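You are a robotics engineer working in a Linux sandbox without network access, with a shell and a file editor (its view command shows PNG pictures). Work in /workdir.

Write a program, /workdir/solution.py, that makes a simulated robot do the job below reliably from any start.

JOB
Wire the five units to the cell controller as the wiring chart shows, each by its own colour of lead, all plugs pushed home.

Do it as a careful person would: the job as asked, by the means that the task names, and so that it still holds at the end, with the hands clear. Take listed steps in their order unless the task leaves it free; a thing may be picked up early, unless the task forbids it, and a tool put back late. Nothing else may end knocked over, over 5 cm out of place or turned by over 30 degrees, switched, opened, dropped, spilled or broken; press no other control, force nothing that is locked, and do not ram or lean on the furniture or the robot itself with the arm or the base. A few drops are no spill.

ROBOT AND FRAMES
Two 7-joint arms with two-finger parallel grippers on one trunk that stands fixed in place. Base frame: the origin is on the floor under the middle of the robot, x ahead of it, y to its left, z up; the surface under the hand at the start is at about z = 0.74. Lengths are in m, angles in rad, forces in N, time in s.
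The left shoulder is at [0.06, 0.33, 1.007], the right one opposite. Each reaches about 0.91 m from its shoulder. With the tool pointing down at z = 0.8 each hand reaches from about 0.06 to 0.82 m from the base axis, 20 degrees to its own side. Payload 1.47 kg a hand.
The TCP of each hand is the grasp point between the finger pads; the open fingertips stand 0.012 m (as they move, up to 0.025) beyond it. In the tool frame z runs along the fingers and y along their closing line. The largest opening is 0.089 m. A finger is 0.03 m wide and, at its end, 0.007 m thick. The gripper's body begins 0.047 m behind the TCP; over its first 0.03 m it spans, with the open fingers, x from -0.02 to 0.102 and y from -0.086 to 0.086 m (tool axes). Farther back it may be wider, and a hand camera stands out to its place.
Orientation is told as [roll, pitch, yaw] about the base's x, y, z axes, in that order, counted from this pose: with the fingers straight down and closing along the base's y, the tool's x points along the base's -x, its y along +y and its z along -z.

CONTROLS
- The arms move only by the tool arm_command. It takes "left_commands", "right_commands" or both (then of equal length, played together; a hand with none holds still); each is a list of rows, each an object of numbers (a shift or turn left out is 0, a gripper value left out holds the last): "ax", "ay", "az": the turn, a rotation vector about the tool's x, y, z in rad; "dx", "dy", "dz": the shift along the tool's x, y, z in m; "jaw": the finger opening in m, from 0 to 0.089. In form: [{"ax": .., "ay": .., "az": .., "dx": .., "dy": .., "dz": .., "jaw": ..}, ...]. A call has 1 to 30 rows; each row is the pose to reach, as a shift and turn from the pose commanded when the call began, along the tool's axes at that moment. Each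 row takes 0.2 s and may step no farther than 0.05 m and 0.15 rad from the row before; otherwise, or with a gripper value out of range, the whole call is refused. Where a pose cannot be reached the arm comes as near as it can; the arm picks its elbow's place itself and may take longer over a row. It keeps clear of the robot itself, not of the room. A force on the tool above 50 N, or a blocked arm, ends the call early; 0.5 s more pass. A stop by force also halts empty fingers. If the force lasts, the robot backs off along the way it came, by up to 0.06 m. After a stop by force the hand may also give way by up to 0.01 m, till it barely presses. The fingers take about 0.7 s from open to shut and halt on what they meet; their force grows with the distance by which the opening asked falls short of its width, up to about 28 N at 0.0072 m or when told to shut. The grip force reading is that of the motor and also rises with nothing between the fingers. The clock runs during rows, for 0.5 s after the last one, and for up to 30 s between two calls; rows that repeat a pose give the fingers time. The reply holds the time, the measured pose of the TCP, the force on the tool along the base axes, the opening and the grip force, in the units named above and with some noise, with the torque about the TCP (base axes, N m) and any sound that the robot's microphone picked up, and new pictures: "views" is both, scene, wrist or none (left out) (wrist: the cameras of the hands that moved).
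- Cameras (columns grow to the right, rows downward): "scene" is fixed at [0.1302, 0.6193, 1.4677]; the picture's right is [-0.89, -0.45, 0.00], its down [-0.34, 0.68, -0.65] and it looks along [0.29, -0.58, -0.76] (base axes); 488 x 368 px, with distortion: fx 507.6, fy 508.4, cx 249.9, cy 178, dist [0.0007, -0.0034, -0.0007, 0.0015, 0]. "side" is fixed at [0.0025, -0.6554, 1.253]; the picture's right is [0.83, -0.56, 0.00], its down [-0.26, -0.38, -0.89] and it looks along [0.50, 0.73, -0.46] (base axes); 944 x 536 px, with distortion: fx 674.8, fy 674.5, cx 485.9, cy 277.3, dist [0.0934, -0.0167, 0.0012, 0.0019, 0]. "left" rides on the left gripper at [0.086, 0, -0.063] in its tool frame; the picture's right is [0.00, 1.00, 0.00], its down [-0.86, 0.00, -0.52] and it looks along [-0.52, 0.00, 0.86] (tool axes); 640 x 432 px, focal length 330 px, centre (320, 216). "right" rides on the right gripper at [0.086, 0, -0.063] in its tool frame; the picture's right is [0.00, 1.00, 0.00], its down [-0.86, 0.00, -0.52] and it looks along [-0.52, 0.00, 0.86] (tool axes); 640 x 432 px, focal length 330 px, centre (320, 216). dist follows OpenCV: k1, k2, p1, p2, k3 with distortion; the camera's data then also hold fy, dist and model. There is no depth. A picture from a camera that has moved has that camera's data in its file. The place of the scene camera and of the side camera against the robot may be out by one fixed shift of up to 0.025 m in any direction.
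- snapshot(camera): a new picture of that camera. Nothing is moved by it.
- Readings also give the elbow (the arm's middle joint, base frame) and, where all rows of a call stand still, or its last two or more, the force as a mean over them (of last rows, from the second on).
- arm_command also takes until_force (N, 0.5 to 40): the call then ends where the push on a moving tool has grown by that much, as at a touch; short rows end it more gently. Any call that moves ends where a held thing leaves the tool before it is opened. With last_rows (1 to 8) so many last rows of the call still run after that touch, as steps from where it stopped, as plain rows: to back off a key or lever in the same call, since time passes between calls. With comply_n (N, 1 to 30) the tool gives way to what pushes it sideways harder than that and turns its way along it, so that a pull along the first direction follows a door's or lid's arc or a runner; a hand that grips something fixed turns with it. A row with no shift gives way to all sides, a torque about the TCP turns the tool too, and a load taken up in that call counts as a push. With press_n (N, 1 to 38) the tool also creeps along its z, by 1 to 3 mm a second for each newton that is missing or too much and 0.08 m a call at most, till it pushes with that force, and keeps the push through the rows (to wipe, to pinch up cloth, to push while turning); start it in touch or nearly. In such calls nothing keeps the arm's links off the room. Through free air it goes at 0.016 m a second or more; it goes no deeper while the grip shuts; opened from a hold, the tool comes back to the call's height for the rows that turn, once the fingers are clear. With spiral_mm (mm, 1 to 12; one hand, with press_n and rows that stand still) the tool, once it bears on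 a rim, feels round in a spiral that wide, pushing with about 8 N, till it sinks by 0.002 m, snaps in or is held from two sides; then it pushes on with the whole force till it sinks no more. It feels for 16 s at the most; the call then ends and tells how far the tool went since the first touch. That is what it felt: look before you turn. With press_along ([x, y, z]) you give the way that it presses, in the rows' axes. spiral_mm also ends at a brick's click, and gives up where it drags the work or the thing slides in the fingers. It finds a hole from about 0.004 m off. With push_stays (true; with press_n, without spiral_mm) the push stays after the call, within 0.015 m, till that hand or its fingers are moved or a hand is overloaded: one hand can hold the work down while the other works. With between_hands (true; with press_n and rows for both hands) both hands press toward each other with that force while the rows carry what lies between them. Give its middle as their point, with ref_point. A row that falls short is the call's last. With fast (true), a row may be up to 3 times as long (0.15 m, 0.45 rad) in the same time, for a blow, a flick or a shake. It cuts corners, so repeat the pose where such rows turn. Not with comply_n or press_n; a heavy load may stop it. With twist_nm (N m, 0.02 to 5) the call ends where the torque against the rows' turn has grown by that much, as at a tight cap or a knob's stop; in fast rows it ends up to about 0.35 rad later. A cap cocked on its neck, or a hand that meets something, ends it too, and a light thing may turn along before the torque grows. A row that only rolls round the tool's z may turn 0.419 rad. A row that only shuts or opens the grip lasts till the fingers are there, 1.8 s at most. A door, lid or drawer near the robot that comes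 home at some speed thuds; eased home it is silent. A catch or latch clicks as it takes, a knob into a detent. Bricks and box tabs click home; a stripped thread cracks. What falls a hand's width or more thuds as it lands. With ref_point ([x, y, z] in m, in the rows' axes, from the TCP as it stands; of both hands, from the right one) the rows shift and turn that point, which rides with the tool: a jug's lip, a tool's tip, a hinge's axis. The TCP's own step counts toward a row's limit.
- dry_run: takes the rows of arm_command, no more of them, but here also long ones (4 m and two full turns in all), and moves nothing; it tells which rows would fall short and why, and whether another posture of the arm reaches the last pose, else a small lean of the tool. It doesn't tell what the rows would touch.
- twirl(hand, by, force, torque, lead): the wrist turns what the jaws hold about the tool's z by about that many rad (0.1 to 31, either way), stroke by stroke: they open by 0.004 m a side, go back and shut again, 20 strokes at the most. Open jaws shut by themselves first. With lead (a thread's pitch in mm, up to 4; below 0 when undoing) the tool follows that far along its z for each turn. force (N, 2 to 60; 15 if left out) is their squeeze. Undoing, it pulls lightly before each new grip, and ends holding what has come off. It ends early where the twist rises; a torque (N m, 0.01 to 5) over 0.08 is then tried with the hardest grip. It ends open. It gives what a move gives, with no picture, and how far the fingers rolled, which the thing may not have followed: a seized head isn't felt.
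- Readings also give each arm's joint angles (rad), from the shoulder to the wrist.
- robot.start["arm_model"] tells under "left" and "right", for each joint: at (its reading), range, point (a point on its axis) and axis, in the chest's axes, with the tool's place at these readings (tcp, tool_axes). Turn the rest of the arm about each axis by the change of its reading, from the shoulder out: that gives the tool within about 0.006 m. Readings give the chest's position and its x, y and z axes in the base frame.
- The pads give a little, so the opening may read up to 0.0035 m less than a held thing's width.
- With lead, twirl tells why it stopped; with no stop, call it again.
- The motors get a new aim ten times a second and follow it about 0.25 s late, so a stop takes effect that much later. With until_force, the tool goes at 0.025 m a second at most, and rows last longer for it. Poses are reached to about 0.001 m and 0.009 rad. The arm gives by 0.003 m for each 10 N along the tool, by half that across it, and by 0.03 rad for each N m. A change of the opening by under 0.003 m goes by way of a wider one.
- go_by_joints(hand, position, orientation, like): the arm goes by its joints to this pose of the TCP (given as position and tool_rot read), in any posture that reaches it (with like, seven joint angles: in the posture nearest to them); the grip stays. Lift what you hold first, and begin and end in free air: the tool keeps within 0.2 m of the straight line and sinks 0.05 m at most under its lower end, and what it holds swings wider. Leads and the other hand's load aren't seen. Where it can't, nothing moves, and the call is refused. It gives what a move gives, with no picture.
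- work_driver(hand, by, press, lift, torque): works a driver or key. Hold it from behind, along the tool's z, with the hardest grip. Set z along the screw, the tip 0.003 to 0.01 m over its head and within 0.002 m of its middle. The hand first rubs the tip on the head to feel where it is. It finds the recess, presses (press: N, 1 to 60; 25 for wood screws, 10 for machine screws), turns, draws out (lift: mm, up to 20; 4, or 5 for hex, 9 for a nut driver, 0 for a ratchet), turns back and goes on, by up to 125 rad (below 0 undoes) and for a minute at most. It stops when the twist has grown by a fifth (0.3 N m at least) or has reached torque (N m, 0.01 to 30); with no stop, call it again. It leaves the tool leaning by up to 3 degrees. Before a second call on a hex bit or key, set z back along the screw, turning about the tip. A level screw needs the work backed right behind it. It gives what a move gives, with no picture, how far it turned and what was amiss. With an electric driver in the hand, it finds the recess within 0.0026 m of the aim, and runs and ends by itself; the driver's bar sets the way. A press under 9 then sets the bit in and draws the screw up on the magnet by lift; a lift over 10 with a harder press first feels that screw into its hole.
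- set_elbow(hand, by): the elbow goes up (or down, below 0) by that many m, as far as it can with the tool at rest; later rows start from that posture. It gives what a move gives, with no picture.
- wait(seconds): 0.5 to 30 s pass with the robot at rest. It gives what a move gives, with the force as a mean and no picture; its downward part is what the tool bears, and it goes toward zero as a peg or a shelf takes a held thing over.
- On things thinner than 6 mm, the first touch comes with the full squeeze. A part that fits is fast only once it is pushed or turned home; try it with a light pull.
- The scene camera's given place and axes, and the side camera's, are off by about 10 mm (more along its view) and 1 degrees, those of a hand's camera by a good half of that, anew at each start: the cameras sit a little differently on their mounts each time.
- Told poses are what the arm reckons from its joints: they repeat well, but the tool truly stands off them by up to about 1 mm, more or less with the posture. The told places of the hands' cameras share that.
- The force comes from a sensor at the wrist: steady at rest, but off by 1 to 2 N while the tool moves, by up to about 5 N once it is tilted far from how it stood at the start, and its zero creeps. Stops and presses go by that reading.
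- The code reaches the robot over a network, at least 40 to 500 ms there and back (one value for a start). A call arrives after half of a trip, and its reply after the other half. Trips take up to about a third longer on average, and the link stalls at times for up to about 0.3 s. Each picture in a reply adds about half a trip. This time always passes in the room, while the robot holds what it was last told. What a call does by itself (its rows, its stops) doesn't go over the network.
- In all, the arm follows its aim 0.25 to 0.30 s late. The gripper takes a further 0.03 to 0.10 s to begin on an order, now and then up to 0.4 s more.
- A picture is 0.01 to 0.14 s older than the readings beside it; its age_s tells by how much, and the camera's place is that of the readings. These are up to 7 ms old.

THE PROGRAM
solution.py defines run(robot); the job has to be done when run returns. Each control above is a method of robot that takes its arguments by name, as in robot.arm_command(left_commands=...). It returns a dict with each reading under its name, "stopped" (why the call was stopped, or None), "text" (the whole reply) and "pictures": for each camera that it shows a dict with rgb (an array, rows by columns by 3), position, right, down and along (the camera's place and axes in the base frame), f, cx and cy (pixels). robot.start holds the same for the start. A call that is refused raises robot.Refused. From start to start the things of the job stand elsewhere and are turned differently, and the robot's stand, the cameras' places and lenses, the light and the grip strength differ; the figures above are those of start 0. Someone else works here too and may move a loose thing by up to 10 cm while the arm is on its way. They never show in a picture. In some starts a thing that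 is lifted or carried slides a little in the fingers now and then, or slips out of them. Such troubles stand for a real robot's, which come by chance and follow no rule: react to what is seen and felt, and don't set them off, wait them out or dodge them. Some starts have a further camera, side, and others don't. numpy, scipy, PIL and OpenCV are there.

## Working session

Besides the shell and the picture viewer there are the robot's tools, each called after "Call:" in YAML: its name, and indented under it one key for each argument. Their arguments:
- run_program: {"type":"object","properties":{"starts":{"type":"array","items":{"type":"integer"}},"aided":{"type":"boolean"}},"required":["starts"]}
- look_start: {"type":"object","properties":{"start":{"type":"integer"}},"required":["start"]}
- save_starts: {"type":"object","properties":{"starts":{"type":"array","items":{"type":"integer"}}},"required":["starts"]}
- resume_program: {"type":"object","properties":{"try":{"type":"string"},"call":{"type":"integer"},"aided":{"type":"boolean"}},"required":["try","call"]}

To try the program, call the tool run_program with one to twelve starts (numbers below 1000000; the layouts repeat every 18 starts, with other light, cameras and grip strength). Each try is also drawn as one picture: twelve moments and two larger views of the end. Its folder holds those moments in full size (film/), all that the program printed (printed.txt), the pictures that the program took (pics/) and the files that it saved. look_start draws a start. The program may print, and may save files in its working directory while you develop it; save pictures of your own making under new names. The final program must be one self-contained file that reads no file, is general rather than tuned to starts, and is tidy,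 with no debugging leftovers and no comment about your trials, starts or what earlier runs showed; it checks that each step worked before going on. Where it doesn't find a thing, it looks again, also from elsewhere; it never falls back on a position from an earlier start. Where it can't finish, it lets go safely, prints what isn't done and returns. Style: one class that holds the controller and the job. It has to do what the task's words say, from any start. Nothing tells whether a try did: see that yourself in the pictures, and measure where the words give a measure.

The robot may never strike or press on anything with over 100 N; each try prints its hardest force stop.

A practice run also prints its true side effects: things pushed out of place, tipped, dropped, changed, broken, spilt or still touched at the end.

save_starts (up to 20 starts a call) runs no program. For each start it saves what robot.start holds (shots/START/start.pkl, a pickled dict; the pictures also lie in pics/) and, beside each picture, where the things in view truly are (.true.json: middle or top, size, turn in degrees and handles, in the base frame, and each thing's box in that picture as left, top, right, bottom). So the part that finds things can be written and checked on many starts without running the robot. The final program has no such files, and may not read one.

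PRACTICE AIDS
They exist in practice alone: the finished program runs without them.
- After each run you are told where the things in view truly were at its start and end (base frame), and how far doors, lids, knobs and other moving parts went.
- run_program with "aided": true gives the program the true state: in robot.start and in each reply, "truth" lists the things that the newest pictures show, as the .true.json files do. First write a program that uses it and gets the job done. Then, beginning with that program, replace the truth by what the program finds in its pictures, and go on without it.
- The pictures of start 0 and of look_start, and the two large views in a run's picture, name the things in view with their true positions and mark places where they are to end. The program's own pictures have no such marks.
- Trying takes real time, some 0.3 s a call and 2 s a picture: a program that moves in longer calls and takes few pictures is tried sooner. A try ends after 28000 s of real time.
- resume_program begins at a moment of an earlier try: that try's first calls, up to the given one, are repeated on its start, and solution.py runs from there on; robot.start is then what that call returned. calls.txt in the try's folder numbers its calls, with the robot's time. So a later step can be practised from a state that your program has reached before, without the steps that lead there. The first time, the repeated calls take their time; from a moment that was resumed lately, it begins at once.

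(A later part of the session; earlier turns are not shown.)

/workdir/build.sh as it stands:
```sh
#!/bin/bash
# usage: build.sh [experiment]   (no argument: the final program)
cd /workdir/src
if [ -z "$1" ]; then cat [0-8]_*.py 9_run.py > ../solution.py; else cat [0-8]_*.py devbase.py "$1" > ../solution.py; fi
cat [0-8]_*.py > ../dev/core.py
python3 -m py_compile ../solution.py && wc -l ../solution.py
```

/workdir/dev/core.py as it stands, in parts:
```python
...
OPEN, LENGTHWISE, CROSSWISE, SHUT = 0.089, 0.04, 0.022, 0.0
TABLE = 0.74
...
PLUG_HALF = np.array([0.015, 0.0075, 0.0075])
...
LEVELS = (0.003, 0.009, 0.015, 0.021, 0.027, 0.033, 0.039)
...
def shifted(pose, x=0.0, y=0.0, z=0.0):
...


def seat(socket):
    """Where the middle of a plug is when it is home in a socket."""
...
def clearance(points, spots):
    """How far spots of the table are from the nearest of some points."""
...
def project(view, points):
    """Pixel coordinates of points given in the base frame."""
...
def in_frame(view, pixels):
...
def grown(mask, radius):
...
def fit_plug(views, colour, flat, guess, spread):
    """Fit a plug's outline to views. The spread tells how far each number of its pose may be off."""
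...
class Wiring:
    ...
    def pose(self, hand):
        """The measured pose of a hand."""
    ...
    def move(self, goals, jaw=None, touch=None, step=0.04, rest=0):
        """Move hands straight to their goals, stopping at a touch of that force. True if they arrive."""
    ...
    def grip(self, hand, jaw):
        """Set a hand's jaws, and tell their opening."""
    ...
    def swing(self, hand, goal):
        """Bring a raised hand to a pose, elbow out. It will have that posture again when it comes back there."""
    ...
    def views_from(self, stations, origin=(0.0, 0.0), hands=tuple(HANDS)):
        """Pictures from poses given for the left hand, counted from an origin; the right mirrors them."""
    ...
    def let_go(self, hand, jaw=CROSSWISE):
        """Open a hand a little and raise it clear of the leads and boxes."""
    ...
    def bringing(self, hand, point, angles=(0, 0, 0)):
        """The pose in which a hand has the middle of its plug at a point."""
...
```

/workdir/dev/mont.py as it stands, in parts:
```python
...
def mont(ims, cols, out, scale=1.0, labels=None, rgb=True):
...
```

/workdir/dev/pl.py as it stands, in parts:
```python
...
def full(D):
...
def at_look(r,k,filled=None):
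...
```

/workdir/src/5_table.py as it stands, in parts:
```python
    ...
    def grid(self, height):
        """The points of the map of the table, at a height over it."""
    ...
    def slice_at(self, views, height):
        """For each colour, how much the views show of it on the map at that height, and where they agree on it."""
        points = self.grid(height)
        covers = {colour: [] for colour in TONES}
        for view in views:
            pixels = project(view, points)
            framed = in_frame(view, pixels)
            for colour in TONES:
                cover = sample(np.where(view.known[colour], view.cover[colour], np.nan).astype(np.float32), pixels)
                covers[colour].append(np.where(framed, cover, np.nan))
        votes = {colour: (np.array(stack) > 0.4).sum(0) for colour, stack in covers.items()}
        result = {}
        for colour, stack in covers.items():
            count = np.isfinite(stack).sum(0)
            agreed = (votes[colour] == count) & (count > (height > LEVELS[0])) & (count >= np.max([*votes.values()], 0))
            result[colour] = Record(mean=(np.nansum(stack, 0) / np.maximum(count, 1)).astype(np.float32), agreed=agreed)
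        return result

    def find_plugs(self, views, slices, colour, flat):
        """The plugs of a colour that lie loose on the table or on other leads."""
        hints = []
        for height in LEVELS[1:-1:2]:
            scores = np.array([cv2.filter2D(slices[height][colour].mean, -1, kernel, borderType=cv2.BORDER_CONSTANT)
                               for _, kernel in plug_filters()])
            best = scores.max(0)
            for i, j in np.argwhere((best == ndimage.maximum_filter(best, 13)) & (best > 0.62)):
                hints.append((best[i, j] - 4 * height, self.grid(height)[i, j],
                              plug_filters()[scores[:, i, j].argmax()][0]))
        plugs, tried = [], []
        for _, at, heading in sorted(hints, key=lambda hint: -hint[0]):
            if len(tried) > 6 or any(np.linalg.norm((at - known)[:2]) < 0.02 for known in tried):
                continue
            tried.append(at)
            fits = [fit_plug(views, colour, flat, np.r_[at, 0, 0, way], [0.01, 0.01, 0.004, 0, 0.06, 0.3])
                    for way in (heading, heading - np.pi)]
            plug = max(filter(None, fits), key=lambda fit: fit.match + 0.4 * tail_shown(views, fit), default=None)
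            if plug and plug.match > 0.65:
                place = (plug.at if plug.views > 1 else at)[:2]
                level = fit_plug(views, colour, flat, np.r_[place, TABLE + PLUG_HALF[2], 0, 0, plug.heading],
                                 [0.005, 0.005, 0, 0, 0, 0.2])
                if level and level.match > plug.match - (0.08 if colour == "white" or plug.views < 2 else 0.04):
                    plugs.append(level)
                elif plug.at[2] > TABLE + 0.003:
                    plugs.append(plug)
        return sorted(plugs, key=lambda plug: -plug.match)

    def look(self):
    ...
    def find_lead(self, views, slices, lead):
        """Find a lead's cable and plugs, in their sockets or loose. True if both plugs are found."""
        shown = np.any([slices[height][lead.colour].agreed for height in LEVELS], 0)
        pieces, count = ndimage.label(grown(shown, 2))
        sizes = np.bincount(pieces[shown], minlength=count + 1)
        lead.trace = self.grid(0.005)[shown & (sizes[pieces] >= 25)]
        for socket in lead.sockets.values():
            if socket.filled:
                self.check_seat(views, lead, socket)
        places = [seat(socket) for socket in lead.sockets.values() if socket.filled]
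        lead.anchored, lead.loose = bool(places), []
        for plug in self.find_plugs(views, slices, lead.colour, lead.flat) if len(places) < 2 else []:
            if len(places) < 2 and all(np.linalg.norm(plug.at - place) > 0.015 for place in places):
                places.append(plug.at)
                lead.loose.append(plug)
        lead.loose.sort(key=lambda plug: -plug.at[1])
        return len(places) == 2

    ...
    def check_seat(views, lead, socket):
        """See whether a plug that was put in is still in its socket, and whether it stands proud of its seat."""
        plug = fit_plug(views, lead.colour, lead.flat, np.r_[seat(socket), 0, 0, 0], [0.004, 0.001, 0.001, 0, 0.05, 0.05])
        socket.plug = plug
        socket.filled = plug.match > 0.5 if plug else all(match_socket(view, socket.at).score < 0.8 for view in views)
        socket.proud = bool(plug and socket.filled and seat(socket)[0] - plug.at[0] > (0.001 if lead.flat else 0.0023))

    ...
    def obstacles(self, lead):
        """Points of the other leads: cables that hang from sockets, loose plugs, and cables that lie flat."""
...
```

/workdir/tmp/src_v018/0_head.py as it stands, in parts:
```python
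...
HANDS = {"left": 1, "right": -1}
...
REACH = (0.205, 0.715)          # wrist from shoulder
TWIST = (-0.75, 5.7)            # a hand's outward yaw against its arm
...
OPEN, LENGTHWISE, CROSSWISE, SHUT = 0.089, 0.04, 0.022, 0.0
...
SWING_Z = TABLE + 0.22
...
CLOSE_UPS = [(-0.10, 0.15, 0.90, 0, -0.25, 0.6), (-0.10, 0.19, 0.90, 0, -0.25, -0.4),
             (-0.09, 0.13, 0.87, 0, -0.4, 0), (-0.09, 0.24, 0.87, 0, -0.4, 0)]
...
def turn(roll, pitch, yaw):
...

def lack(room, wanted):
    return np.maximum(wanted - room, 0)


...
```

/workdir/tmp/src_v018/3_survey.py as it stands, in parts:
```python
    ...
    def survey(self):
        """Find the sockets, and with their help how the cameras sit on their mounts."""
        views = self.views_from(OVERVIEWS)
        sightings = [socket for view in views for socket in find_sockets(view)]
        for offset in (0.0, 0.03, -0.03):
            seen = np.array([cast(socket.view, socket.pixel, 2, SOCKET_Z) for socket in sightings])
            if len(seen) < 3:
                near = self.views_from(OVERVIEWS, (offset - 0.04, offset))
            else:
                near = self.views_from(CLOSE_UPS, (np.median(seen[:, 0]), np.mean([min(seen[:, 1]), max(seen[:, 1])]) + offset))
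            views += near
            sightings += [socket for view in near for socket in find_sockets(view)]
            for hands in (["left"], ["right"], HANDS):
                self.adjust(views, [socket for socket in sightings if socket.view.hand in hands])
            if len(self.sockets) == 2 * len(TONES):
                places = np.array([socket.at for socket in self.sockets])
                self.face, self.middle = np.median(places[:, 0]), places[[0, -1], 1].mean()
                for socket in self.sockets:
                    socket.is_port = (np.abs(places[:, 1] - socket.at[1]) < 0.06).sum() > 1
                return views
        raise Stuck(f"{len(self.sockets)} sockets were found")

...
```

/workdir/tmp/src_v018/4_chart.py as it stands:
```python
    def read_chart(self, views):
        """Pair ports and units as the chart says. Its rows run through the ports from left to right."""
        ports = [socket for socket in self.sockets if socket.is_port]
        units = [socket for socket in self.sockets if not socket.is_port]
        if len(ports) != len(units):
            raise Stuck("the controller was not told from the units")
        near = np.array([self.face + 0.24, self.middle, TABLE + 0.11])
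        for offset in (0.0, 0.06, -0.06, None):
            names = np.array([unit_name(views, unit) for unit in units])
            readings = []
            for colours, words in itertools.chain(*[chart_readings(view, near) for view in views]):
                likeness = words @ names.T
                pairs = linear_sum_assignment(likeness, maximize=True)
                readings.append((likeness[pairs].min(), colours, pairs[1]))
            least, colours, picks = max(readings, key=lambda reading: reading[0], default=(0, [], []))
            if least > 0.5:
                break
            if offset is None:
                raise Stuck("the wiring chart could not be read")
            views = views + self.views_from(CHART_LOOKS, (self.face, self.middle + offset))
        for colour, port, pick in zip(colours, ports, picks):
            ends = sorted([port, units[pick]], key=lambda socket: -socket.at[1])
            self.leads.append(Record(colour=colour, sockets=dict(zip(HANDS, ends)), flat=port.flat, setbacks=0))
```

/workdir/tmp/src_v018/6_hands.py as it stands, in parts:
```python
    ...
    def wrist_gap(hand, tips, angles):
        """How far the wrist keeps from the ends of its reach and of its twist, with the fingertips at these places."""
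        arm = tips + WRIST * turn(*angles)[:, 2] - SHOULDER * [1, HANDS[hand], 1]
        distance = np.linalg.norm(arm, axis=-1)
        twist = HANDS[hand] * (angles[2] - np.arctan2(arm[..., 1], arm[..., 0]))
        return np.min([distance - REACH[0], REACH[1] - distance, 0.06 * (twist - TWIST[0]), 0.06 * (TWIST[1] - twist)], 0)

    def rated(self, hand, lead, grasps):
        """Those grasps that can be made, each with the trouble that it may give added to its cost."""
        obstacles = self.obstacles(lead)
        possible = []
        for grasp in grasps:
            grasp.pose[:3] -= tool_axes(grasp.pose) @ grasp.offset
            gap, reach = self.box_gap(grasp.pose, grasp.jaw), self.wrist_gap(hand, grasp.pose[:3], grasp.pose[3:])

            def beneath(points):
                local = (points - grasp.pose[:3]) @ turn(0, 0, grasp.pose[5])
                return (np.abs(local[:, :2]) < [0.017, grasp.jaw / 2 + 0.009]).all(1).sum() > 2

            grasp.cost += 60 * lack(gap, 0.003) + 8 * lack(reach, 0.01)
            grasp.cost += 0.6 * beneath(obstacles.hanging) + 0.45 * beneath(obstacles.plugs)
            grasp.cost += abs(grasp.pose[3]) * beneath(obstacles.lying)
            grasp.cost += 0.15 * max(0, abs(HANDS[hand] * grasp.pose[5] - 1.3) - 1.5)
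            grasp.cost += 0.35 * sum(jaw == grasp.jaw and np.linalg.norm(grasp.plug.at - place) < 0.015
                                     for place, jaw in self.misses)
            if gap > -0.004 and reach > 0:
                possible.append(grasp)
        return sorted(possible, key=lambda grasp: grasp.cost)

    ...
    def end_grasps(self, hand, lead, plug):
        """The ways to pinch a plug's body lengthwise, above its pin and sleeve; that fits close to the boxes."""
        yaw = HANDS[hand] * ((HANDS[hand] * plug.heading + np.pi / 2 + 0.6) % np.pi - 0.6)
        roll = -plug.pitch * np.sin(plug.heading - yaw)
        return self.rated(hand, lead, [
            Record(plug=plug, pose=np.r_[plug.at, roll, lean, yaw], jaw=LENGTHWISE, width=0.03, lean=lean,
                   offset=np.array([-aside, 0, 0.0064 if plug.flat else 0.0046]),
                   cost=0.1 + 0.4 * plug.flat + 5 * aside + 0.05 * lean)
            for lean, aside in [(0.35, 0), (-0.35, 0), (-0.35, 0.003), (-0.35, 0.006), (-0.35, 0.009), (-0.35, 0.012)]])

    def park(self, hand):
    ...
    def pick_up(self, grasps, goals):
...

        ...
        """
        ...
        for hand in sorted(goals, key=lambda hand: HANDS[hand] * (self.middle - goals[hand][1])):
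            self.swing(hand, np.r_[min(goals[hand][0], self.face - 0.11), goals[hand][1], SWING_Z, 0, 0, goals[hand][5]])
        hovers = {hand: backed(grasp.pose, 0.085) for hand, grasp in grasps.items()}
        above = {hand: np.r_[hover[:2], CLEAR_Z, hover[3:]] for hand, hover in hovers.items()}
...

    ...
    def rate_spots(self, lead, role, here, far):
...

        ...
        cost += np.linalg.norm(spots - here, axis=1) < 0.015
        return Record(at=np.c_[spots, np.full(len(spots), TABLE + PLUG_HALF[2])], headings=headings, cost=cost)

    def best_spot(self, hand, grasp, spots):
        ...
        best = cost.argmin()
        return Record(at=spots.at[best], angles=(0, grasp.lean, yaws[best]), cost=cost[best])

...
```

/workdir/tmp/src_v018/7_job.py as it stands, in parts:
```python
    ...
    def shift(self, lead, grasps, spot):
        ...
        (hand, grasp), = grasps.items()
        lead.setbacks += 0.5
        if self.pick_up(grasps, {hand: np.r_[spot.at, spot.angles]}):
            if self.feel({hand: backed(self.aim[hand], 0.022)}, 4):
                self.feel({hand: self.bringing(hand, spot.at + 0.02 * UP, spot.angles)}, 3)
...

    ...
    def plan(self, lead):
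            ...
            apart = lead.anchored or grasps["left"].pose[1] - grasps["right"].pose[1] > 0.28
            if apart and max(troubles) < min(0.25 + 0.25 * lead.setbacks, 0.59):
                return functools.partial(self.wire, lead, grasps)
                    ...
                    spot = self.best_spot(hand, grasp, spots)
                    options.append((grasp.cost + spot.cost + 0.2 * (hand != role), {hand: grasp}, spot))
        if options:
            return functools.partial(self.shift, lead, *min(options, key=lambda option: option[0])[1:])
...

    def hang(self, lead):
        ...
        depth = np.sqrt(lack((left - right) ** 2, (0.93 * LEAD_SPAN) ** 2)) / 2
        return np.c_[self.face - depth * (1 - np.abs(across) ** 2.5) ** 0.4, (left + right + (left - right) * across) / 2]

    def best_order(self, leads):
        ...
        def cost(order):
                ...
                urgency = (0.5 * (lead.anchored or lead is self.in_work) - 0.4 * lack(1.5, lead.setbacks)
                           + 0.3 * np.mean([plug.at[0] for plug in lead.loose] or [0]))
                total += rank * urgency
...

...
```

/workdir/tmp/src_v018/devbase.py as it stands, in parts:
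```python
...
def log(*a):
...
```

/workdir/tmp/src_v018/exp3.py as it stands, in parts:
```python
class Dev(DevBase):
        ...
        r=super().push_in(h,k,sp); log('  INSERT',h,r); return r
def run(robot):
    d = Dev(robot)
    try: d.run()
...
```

View /workdir/tmp/a.png

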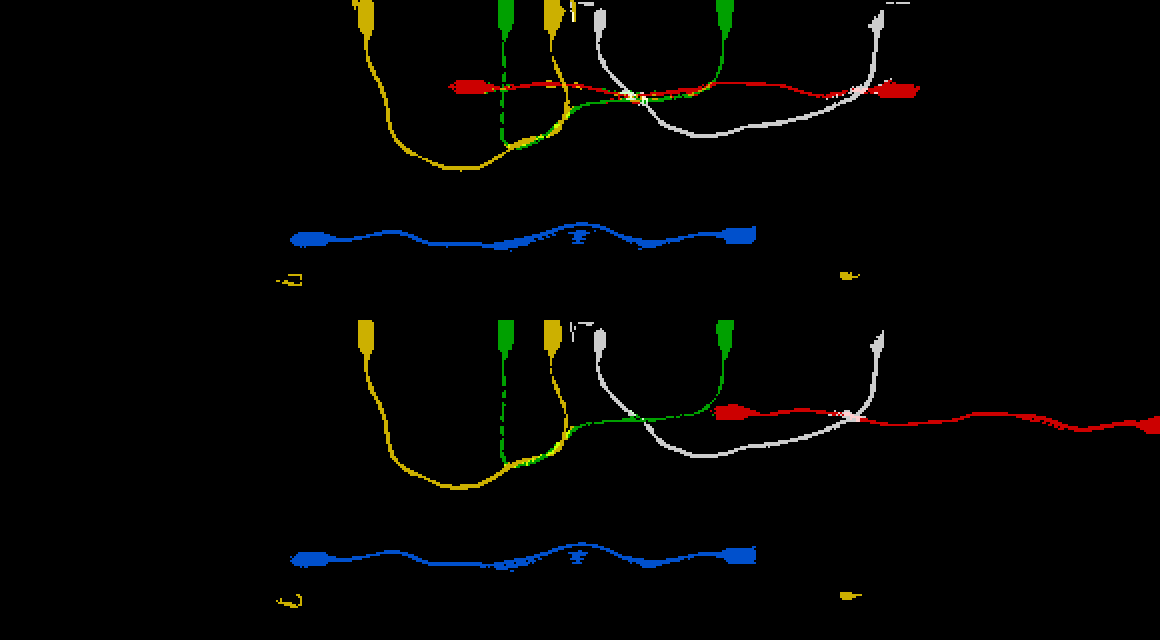

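```bash
cd /workdir; python3 - <<'EOF'
p='src/5_table.py'; s=open(p).read()
s=s.replace("(count >= np.max([*votes.values()], 0))","(2 * count > sum(votes.values()))")
s=s.replace('''        return sorted(plugs, key=lambda plug: -plug.match)
''','''        return sorted(plugs, key=lambda plug: 4 * plug.at[2] - plug.match)
''')
s=s.replace('''            if len(places) < 2 and all(np.linalg.norm(plug.at - place) > 0.015 for place in places):
''','''            doubt = 0.015 + 2 * (plug.at[2] - TABLE - PLUG_HALF[2])
            if len(places) < 2 and all(np.linalg.norm(plug.at - place) > doubt for place in places):
''')
open(p,'w').write(s)
EOF
./build.sh exp3.py; cd dev; python3 p2.py; nproc; ls ../runs | grep 018_ | xargs -P 4 -n 3 python3 pl.py | cut -c1-150 | sort; for r in ../runs/018_*; do echo $(basename $r) $(grep -m1 FOUND $r/log.txt | sed 's/.*over//') $(grep -m1 '^==' $r/log.txt | cut -c1-60); done
```

```text
1271 ../solution.py
4 left (88,109) clear 0.016 tangle [1.40015249] [(np.float64(0.0), 0), (np.float64(0.09), 5)]
4 right (92,-319) clear 0.029 tangle [0.22326011] [(np.float64(0.0), 0), (np.float64(0.09), 5)]
['red', 'blue']
5 left (94,-151) clear 0.021 tangle [0.20057925] [(np.float64(0.0), 0), (np.float64(0.09), 5)]
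5 right (108,-579) clear 0.286 tangle [0.] [(np.float64(0.0), 0), (np.float64(0.09), 5)]
['red', 'blue']
2
018_start1999 16.0 0.4 [] shift white right end r0 l-0.35 c0.13 (13,-251) to (65,-270) y-0.04 c0.25 ['b(212,259)', 'b(220,-170)', 'g(93,366)', 'g(136,
018_start2000 14.1 0.1 ['yg'] wire red left side r0 l0.00 c0.00 (110,133) right side r5 l0.00 c0.13 (56,-293) ['b(231,224)', 'b(215,-207)', 'g(192,328
018_start2001 11.2 0.0 ['rw', 'ry', 'yg'] wire red left side r0 l0.00 c0.00 (95,160) right side r0 l0.00 c0.00 (162,-262) ['b(167,367)', 'b(219,-61)',
018_start2003 17.9 0.1 ['gr', 'gw', 'yb'] wire red left side r0 l0.00 c0.00 (120,266) right side r0 l0.00 c0.00 (120,-158) ['b(201,157)', 'b(178,-272)
018_start2004 14.2 0.5 ['gw', 'rw'] shift red left end r-0 l-0.35 c0.11 (18,234) to (105,240) y-0.02 c0.13 ['b(225,320)', 'b(227,-109)', 'g(84,320)', 
018_start2006 11.8 0.0 ['yg', 'yw'] wire white left side r0 l0.00 c0.00 (66,209) right side r5 l0.00 c0.09 (60,-220) ['b(208,337)', 'b(239,-92)', 'g(1
018_start2007 17.7 0.0 ['wg', 'yb'] wire red left side r0 l0.00 c0.00 (93,304) right side r0 l0.00 c0.00 (108,-125) ['b(151,363)', 'b(218,-60)', 'g(19
018_start2009 15.5 0.6 ['rw', 'yb'] shift red left end r-0 l-0.35 c0.09 (31,144) to (65,140) y-0.17 c0.05 ['b(198,356)', 'b(225,-74)', 'g(153,277)', '
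018_start2011 12.6 0.2 [] shift red left end r-0 l-0.35 c0.08 (24,125) to (80,130) y0.08 c0.30 ['b(233,234)', 'b(229,-195)', 'g(122,281)', 'g(127,-148
018_start2013 16.0 0.4 ['wr', 'yg'] shift white left end r-0 l-0.35 c0.08 (48,156) to (65,150) y-0.11 c0.03 ['b(216,217)', 'b(223,-213)', 'g(124,345)'
018_start2014 16.8 0.3 ['yg'] shift white right end r0 l-0.35 c0.08 (39,-250) to (65,-250) y0.01 c0.04 ['b(240,268)', 'b(236,-161)', 'g(149,260)', 'g(
018_start2015 11.7 0.0 ['rw', 'wg'] wire red left side r0 l0.00 c0.00 (130,314) right side r0 l0.00 c0.00 (107,-115) ['b(204,375)', 'b(241,-54)', 'g(4
018_start1999 [] views 6 == t52 shift white right end roll 0 lean -0.35 cost 0.13 w(1
018_start2000 ['rw', 'yg'] views 6 == t41 wire red left side roll 0 lean 0.00 cost 0.00 r(110,1
018_start2001 ['rw', 'ry', 'yg'] views 6 == t45 wire red left side roll 0 lean 0.00 cost 0.00 r(95,16
018_start2003 ['gr', 'gw', 'yb'] views 6 == t50 wire red left side roll 0 lean 0.00 cost 0.00 r(120,2
018_start2004 ['rg', 'wg', 'wr'] views 6 == t50 wire white left side roll -5 lean 0.00 cost 0.09 w(56
018_start2006 ['yg', 'yw'] views 6 == t57 wire white left side roll 0 lean 0.00 cost 0.00 w(66,
018_start2007 ['wg', 'yb'] views 6 == t39 wire red left side roll 0 lean 0.00 cost 0.00 r(93,30
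018_start2009 ['rw', 'yb'] views 6 == t42 shift red left end roll -0 lean -0.35 cost 0.09 r(31,
018_start2011 ['wr'] views 6 == t56 shift red left end roll -0 lean -0.35 cost 0.08 r(24,
018_start2013 ['wr', 'yg'] views 6 == t45 shift white left end roll -0 lean -0.35 cost 0.08 w(4
018_start2014 ['yg'] views 6 == t55 shift white right end roll 0 lean -0.35 cost 0.08 w(3
018_start2015 ['bw', 'rw', 'wg'] views 6 == t49 wire red left side roll 0 lean 0.00 cost 0.00 r(130,3
```

```bash
cd /workdir/dev; cat > p3.py <<'EOF'
from pl import *
w,G=at_look('018_start2004',0)
ims=[]
for a,b in (('red','white'),('green','white'),('green','red')):
    A,B=[[l for l in w.leads if l.colour==c][0] for c in (a,b)]
    m=A.trace[clearance(B.trace,A.trace)<0.008]
    if not len(m): print(a,b,'none'); continue
    for pt in (m[m[:,1].argmin()],m[m[:,1].argmax()]):
        best=min(G,key=lambda v:np.linalg.norm(v.at-pt)+9*(not in_frame(v,project(v,pt)+[[60,60],[-60,-60]]).all()))
        x,y=project(best,pt).astype(int)
        ims.append(cv2.resize(cv2.getRectSubPix(best.rgb,(140,90),(int(x),int(y))),None,fx=3,fy=3,interpolation=cv2.INTER_CUBIC))
mont(ims,2,'/workdir/tmp/a.png',1.0)
EOF
python3 p3.py
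```

```text
(no output)
```

View /workdir/tmp/a.png

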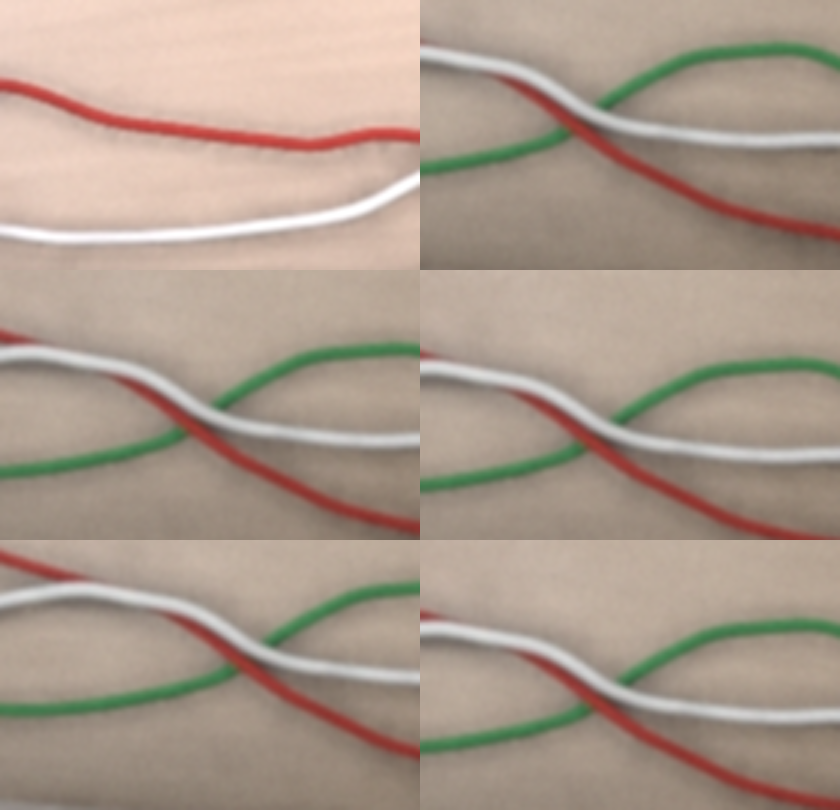

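```bash
cd /workdir; python3 - <<'EOF'
p='src/5_table.py'; s=open(p).read()
old=s[s.index("            agreed = (votes[colour]"):s.index("    def find_plugs(")]
new='''            result[colour] = Record(mean=(np.nansum(stack, 0) / np.maximum(count, 1)).astype(np.float32),
                                    agreed=(votes[colour] == count) & (count > (height > LEVELS[0])),
                                    uppermost=2 * votes[colour] > sum(votes.values()))
        return result

'''
s=s.replace(old,new)
old=s[s.index("        shown = np.any([slices[height][lead.colour].agreed"):s.index("        for plug in self.find_plugs(views, slices, lead.colour")]
new='''        for socket in lead.sockets.values():
            if socket.filled:
                self.check_seat(views, lead, socket)
        places = [seat(socket) for socket in lead.sockets.values() if socket.filled]
        lead.anchored, lead.loose = bool(places), []
        levels = [slices[height][lead.colour] for height in LEVELS]
        shown = np.any([level.agreed & level.uppermost if lead.anchored else level.agreed for level in levels], 0)
        pieces, count = ndimage.label(grown(shown, 2))
        sizes = np.bincount(pieces[shown], minlength=count + 1)
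        lead.trace = self.grid(0.005)[shown & (sizes[pieces] >= 25)]
'''
s=s.replace(old,new)
open(p,'w').write(s)
EOF
./build.sh exp3.py; cd dev; python3 p2.py;  python3 pl.py 018_start2004 018_start2011 018_start2000 | cut -c1-150
```

```text
1273 ../solution.py
4 left (88,109) clear 0.016 tangle [1.40015249] [(np.float64(0.0), 0), (np.float64(0.09), 5)]
4 right (92,-319) clear 0.029 tangle [0.22326011] [(np.float64(0.0), 0), (np.float64(0.09), 5)]
['red', 'blue']
5 left (94,-151) clear 0.021 tangle [0.20057925] [(np.float64(0.0), 0), (np.float64(0.09), 5)]
5 right (108,-579) clear 0.286 tangle [0.] [(np.float64(0.0), 0), (np.float64(0.09), 5)]
['red', 'blue']
018_start2004 5.3 0.0 ['rg', 'wg', 'wr'] wire white left side r-5 l0.00 c0.09 (56,231) right side r5 l0.00 c0.09 (57,-197) ['b(225,320)', 'b(227,-109)
018_start2011 4.9 0.1 ['wr'] shift red left end r-0 l-0.35 c0.08 (24,125) to (80,130) y0.08 c0.30 ['b(233,234)', 'b(229,-195)', 'g(122,281)', 'g(127,-
018_start2000 5.0 0.0 ['rw', 'yg'] wire red left side r0 l0.00 c0.00 (110,133) right side r5 l0.00 c0.13 (56,-293) ['b(231,224)', 'b(215,-207)', 'g(19
```

```bash
cd /workdir; for k in 1.5 3.0; do sed -i -E "s/\+ [0-9.]+ \* np.mean\(\[plug.at\[0\]/+ $k * np.mean([plug.at[0]/" src/7_job.py; ./build.sh exp3.py >/dev/null; (cd dev; python3 orders.py > ../tmp/o$k.txt); done; paste tmp/o1.5.txt tmp/o3.0.txt | column -t -s $'\t'; cd dev; python3 lay.py 2>/dev/null | head -20
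```

```text
 0 0.455  0.023 w  76, 270| 36,-156  r  99, 175| 78,-254  g 112, 290|120,-138  y 169, 162|171,-268  b 238, 239|227,-194
 1 0.455 -0.028 w  51, 178| 14,-250  r  90, 200| 97,-228  g  94, 367|137, -60  y 184, 190|201,-239  b 213, 262|221,-172
 2 0.555 -0.028 w 107, 310| 33,-114  r 110, 134| 57,-292  g 191, 328|140, -98  y 123, 196|171,-226  b 230, 226|216,-208
 3 0.505 -0.077 w  83, 244| 71,-184  r  95, 160|163,-262  g 119, 286|183,-132  y 172, 118| 72,-296  b 166, 368|219, -63
 4 0.555 -0.077 w 116, 268| 13,-149  r 136, 150| 25,-264  g  33, 380| 16, -50  y 187, 280|195,-149  b 224, 292|238,-142
 5 0.455 -0.028 w  71, 178| 37,-250  r 120, 266|121,-158  g  59, 349|159, -64  y 139, 354|203, -72  b 201, 158|179,-273
 6 0.455 -0.028 w  57, 231| 57,-198  r  19, 234|115,-184  g  85, 320| 30,-100  y 158, 182|229,-242  b 226, 322|227,-112
 7 0.455 -0.077 w  66, 351| 44, -78  r  99, 158|130,-270  g 136, 355|150, -74  y 192, 254|214,-174  b 246, 278|247,-156
 8 0.455 -0.028 w  66, 210| 62,-220  r  16,  94| 45,-334  g 135, 230|153,-194  y  60, 322|172, -92  b 207, 340|239, -92
 9 0.455 -0.028 w  71, 118| 10,-306  r  92, 304|108,-126  g  19, 176| 58,-252  y 243, 154|217,-269  b 150, 365|219, -62
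10 0.555 -0.028 w  77, 172| 36,-256  r  23, 252| 20,-178  g  60, 359| 41, -70^  y 189, 110|102,-312  b 163, 356|203, -76
11 0.505  0.023 w  10, 245| 33,-184  r  31, 145|137,-272  g 152, 277|136,-152  y 213, 274|174,-154  b 198, 358|225, -74
12 0.455 -0.028 w  46, 228| 59,-198  r  90, 138|110,-288  g  15, 222|143,-184  y  84, 320| 15,-103  b 241, 330|245,-103
13 0.455  0.073 w  52, 273| 43,-156  r  25, 126| 44,-302  g 123, 282|127,-148  y 195, 160|176,-270  b 234, 236|229,-198
14 0.455 -0.028 w  96, 258| 34,-168  r   8, 128| 22,-302  g 122, 338|122, -88  y 207, 288|194,-140  b 193, 156|223,-275
15 0.455  0.073 w  48, 156|114,-268  r  20, 324| 41,-106  g 123, 344|113, -84  y 158, 178|169,-252  b 215, 218|224,-214
16 0.455 -0.028 w  69, 178| 41,-250  r  88, 110| 94,-320  g 148, 260|204,-164  y 217, 148|184,-269  b 239, 270|237,-162
17 0.505  0.023 w  17, 224|132,-186  r 129, 314|107,-116  g  47, 323| 14,-105  y 194, 239|230,-190  b 203, 376|242, -55bash: column: command not found
```

```bash
cd /workdir; paste -d'|' tmp/o1.5.txt <(sed -E 's/^[0-9]+ (\[.*\])?//' tmp/o3.0.txt)
```

```text
0  r w gR0.2 yR1.9 b| r w gR0.2 yR1.9 b
1  w r gR0.3 y b| w r gR0.3 y b
2 ['yg'] r w yR1.9 gR0.4 b| r w yR1.9 gR0.4 b
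3 ['yr', 'yg', 'rg'] w r gR0.5 yR3.5 b| w r gR0.5 yR3.5 b
4  w g y rL0.8 b| w r gR0.3 yR1.7 b
5  w rR0.2 gR0.1 bR3.0 y| w rR0.2 gR0.1 bR3.0 y
6 ['gr', 'gw', 'rw'] r wR0.2 g y b| r wR0.2 g y b
7  w rR0.2 gR0.3 y b| w rR0.2 gR0.3 y b
8 ['yg'] w rR0.2 gR0.5 yR0.9 b| w rR0.2 gR0.5 yR0.9 b
9 ['wg', 'yb'] w r gR0.2 y b| w r gR0.2 y b
10 ['gw', 'yb'] r gR0.4 wL0.3 yR3.0 b| r gR0.4 wL0.3 yR3.0 b
11 ['rw', 'yb'] r w gR0.4 yR1.8 b| r w gR0.4 yR1.8 b
12 ['gr', 'gw', 'gy', 'wy'] g wL0.4 y rL0.9R0.2 b| g wL0.4 y rL0.9R0.2 b
13  r w gR0.3 yR1.9 b| r w gR0.3 yR1.9 b
14 ['by'] r w gR0.4 b yR1.6| r w gR0.4 b yR1.6
15 ['wr'] w r gR0.4 yR2.0 b| w r gR0.4 yR2.0 b
16 ['yg'] w r gR0.2 yR1.8 b| w r gR0.2 yR1.8 b
17 ['wg', 'wr'] w r g y b| w r g y b
```

```bash
cd /workdir; python3 - <<'EOF'
def sub(p,pairs):
    s=open(p).read()
    for a,b in pairs:
        assert s.count(a)==1,(p,a,s.count(a))
        s=s.replace(a,b)
    open(p,'w').write(s)
sub('src/7_job.py',[
("min(0.25 + 0.25 * lead.setbacks, 0.59)","0.25 + 0.25 * lead.setbacks"),
("3.0 * np.mean","3 * np.mean"),
('''        lead.setbacks += 0.5
''','''        lead.setbacks += 0.5
        lead.shifts[spot.role] += 1
'''),
('''                    options.append((grasp.cost + spot.cost + 0.2 * (hand != role), {hand: grasp}, spot))
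''','''                    cost = grasp.cost + spot.cost + 0.2 * (hand != role) + 0.3 * lead.shifts[role]
                    options.append((cost, {hand: grasp}, spot))
'''),
('''        return np.c_[self.face - depth * (1 - np.abs(across) ** 2.5) ** 0.4, (left + right + (left - right) * across) / 2]
''','''        out = depth * (1 - np.abs(across) ** 2.5) ** 0.4
        return np.c_[self.face - out, (left + right + (left - right) * across) / 2]
'''),
])
sub('src/6_hands.py',[
('''        return Record(at=np.c_[spots, np.full(len(spots), TABLE + PLUG_HALF[2])], headings=headings, cost=cost)
''','''        places = np.c_[spots, np.full(len(spots), TABLE + PLUG_HALF[2])]
        return Record(role=role, at=places, headings=headings, cost=cost)
'''),
("return Record(at=spots.at[best], angles","return Record(role=spots.role, at=spots.at[best], angles"),
('''        return np.min([distance - REACH[0], REACH[1] - distance, 0.06 * (twist - TWIST[0]), 0.06 * (TWIST[1] - twist)], 0)
''','''        return np.min([distance - REACH[0], REACH[1] - distance,
                       0.06 * (twist - TWIST[0]), 0.06 * (TWIST[1] - twist)], 0)
'''),
('''
            def beneath(points):
                local = (points - grasp.pose[:3]) @ turn(0, 0, grasp.pose[5])
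                return (np.abs(local[:, :2]) < [0.017, grasp.jaw / 2 + 0.009]).all(1).sum() > 2

''',''),
('''0.6 * beneath(obstacles.hanging) + 0.45 * beneath(obstacles.plugs)''','''0.6 * under_fingers(grasp, obstacles.hanging) + 0.45 * under_fingers(grasp, obstacles.plugs)'''),
('''beneath(obstacles.lying)''','''under_fingers(grasp, obstacles.lying)'''),
('''        return self.rated(hand, lead, [
            Record(plug=plug, pose=np.r_[plug.at, roll, lean, yaw], jaw=LENGTHWISE, width=0.03, lean=lean,
                   offset=np.array([-aside, 0, 0.0064 if plug.flat else 0.0046]),
                   cost=0.1 + 0.4 * plug.flat + 5 * aside + 0.05 * lean)
            for lean, aside in [(0.35, 0), (-0.35, 0), (-0.35, 0.003), (-0.35, 0.006), (-0.35, 0.009), (-0.35, 0.012)]])
''','''        ways = [(0.35, 0)] + [(-0.35, aside) for aside in (0, 0.003, 0.006, 0.009, 0.012)]
        return self.rated(hand, lead, [
            Record(plug=plug, pose=np.r_[plug.at, roll, lean, yaw], jaw=LENGTHWISE, width=0.03, lean=lean,
                   offset=np.array([-aside, 0, 0.0064 if plug.flat else 0.0046]),
                   cost=0.1 + 0.4 * plug.flat + 5 * aside + 0.05 * lean)
            for lean, aside in ways])
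'''),
('''            self.swing(hand, np.r_[min(goals[hand][0], self.face - 0.11), goals[hand][1], SWING_Z, 0, 0, goals[hand][5]])
''','''            x, y, *_, yaw = goals[hand]
            self.swing(hand, np.array([min(x, self.face - 0.11), y, SWING_Z, 0, 0, yaw]))
'''),
])
sub('src/0_head.py',[
('''def lack(room, wanted):
''','''def under_fingers(grasp, points):
    """Whether the fingers would come down on these points."""
    local = (points - grasp.pose[:3]) @ turn(0, 0, grasp.pose[5])
    return (np.abs(local[:, :2]) < [0.017, grasp.jaw / 2 + 0.009]).all(1).sum() > 2


def lack(room, wanted):
'''),
])
sub('src/4_chart.py',[
('''            self.leads.append(Record(colour=colour, sockets=dict(zip(HANDS, ends)), flat=port.flat, setbacks=0))
''','''            self.leads.append(Record(colour=colour, sockets=dict(zip(HANDS, ends)), flat=port.flat,
                                     setbacks=0, shifts=dict.fromkeys(HANDS, 0)))
''')])
sub('src/3_survey.py',[
('''                near = self.views_from(CLOSE_UPS, (np.median(seen[:, 0]), np.mean([min(seen[:, 1]), max(seen[:, 1])]) + offset))
''','''                middle = (seen[:, 1].min() + seen[:, 1].max()) / 2
                near = self.views_from(CLOSE_UPS, (np.median(seen[:, 0]), middle + offset))
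''')])
sub('src/5_table.py',[
('''        plug = fit_plug(views, lead.colour, lead.flat, np.r_[seat(socket), 0, 0, 0], [0.004, 0.001, 0.001, 0, 0.05, 0.05])
        socket.plug = plug
''','''        socket.plug = plug = fit_plug(views, lead.colour, lead.flat, np.r_[seat(socket), 0, 0, 0],
                                      [0.004, 0.001, 0.001, 0, 0.05, 0.05])
''')])
EOF
sed -i 's/setbacks=0)/setbacks=0,shifts=dict.fromkeys(HANDS,0))/' dev/pl.py
./build.sh exp3.py; cat src/[0-9]_*.py | awk 'length>120' ; grep -h SEATS runs/018_*/log.txt | tr ' ' '\n' | grep -v -E '^(-|SEATS|)$' | sort -n | uniq -c | awk '{printf "%s:%s ",$2,$1}'; echo; for r in runs/018_*; do grep SEATS $r/log.txt | tail -1; done
```

```text
1283 ../solution.py
-2.5:2 -2.1:3 -2.0:3 -1.9:1 -1.8:1 -1.7:4 -1.6:4 -1.5:5 -1.4:12 -1.3:12 -1.2:17 -1.1:20 -1.0:18 -0.9:11 -0.8:16 -0.7:16 -0.6:27 -0.5:28 -0.4:48 -0.3:37 -0.2:44 -0.1:55 -0.0:21 0.0:26 0.1:41 0.2:39 0.3:30 0.4:38 0.5:32 0.6:14 0.7:15 0.8:18 0.9:10 1.0:4 1.1:2 1.2:6 1.3:2 
  SEATS -1.2 0.8 -1.3 -0.4 -0.4 -0.5 -0.3 -0.5 -1.0 -1.9
  SEATS -0.6 0.9 -1.0 -0.1 0.4 -0.1 0.2 0.8 0.4 -0.4
  SEATS -0.6 1.2 -0.9 0.1 0.0 -0.4 0.4 0.7 0.1 -1.4
  SEATS -1.7 0.3 -1.5 -0.2 0.2 -0.3 0.1 -0.1 -0.0 -1.7
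  SEATS -1.4 -0.3 -0.9 -0.2 0.3 -0.3 0.6 0.4 0.8 -0.3
  SEATS -0.7 1.3 -0.5 0.4 0.5 -0.8 0.1 -0.1 -0.6 -2.1
  SEATS -1.4 0.2 -1.4 -0.1 0.2 -0.2 0.5 -0.2 -0.2 -0.7
  SEATS -0.4 0.3 -1.1 -0.6 -0.0 -0.6 0.3 0.4 0.5 0.1
  SEATS -0.1 1.0 -0.6 0.3 0.3 -0.4 0.7 0.3 -0.4 -1.0
  SEATS -0.8 1.2 -1.4 -0.5 0.2 -0.2 0.4 0.5 -0.1 -2.0
  SEATS -1.1 0.8 -1.0 -0.0 0.3 -0.3 - -0.1 - -1.2
  SEATS -0.8 1.0 -1.4 -0.2 0.4 -0.4 0.4 0.0 0.1 -0.3
```

```bash
cd /workdir; python3 - <<'EOF'
s=open('src/exp3.py').read()
head,tail=s[:s.index('def run(robot):')],s[s.index('def run(robot):'):]
inj='''
class Faulty(Dev):
    KINDS=['early','mid','late','pre','miss','proud','slide','mid','late']
    def __init__(s,robot):
        super().__init__(robot)
        s.rng=np.random.default_rng(int(np.asarray(robot.start['pictures']['scene']['rgb'],np.int64).sum()))
        s.todo=list(s.rng.permutation(s.KINDS)); s.hit=set(); s.fault=None
    def drop(s,h):
        log('  FAULT',s.fault,h); s.fault=None
        s.grip(h,0.035); s.grip(h,SHUT)
    def wire(s,lead,grasps):
        if lead.colour not in s.hit and len(grasps)==2 and s.rng.random()<0.75:
            s.hit.add(lead.colour); s.fault=s.todo.pop(); s.victim=str(s.rng.choice(list(grasps)))
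        s.stage=0
        super().wire(lead,grasps); s.fault=None
    def feel(s,g,f,**o):
        if s.held and not o and f==4 and s.fault:
            s.stage+=1
            if s.stage==2 and s.fault=='early': s.drop(s.victim)
            if s.stage==2 and s.fault=='mid':
                k=s.rng.uniform(0.3,0.9)
                if super().feel({h:s.aim[h]+k*(g[h]-s.aim[h]) for h in g},f): s.drop(s.victim)
            if s.stage==3 and s.fault=='late': s.drop(*g)
        return super().feel(g,f,**o)
    def insert(s,h,k):
        if s.fault=='slide' and h==s.victim:
            e=s.rng.uniform(-0.004,0.004,3)*[1,0,1]; log('  FAULT slide',h,e); s.held[h].offset=s.held[h].offset+e; s.fault=None
        if s.fault=='miss' and h==s.victim:
            log('  FAULT miss',h); s.fault=None
            at=k.at; k.at=at+[0,0,0.016]; r=super().insert(h,k); k.at=at; return r
        return super().insert(h,k)
    def push_in(s,h,k,sp):
        if s.fault=='pre' and h==s.victim: s.drop(h)
        if s.fault=='proud' and h==s.victim:
            log('  FAULT proud',h); s.fault=None
            s.move({h:shifted(s.bringing(h,seat(k)),-0.004)},touch=4,step=0.008); k.filled=True; s.let_go(h); return True
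        return super().push_in(h,k,sp)
'''
open('src/exp6.py','w').write(head+inj+tail.replace('Dev(robot)','Faulty(robot)'))
EOF
./build.sh exp6.py; cat sm.sh
```

```text
1320 ../solution.py
#!/bin/bash
# one-line summaries of the steps of runs
for d in "$@"; do echo -n "$(basename $d): "; grep -v '^   #' $d/log.txt | awk '/^==/{printf "\n  |%s %s %s", $2,substr($3,1,1)=="w"?"WIRE":$3,$4; for(i=5;i<=NF;i++) if($i=="roll") printf " %s%s%s", substr($(i-2),1,1),substr($(i-1),1,1),$(i+1)} /TAKE.*False/{printf " TAKEFAIL-%s(%s)",$2,$4} /SECOND.*None/{printf " GONE-%s",$2} /INSERT/{printf " %s",($3=="True"?"ok":"INSFAIL-"$2)} /Traceback/{printf " CRASH"} /PUTBACK/{printf " PUTBACK"} /BLOCKED/{printf " BLOCKED"}' | tr -d '\n'; echo; done
```

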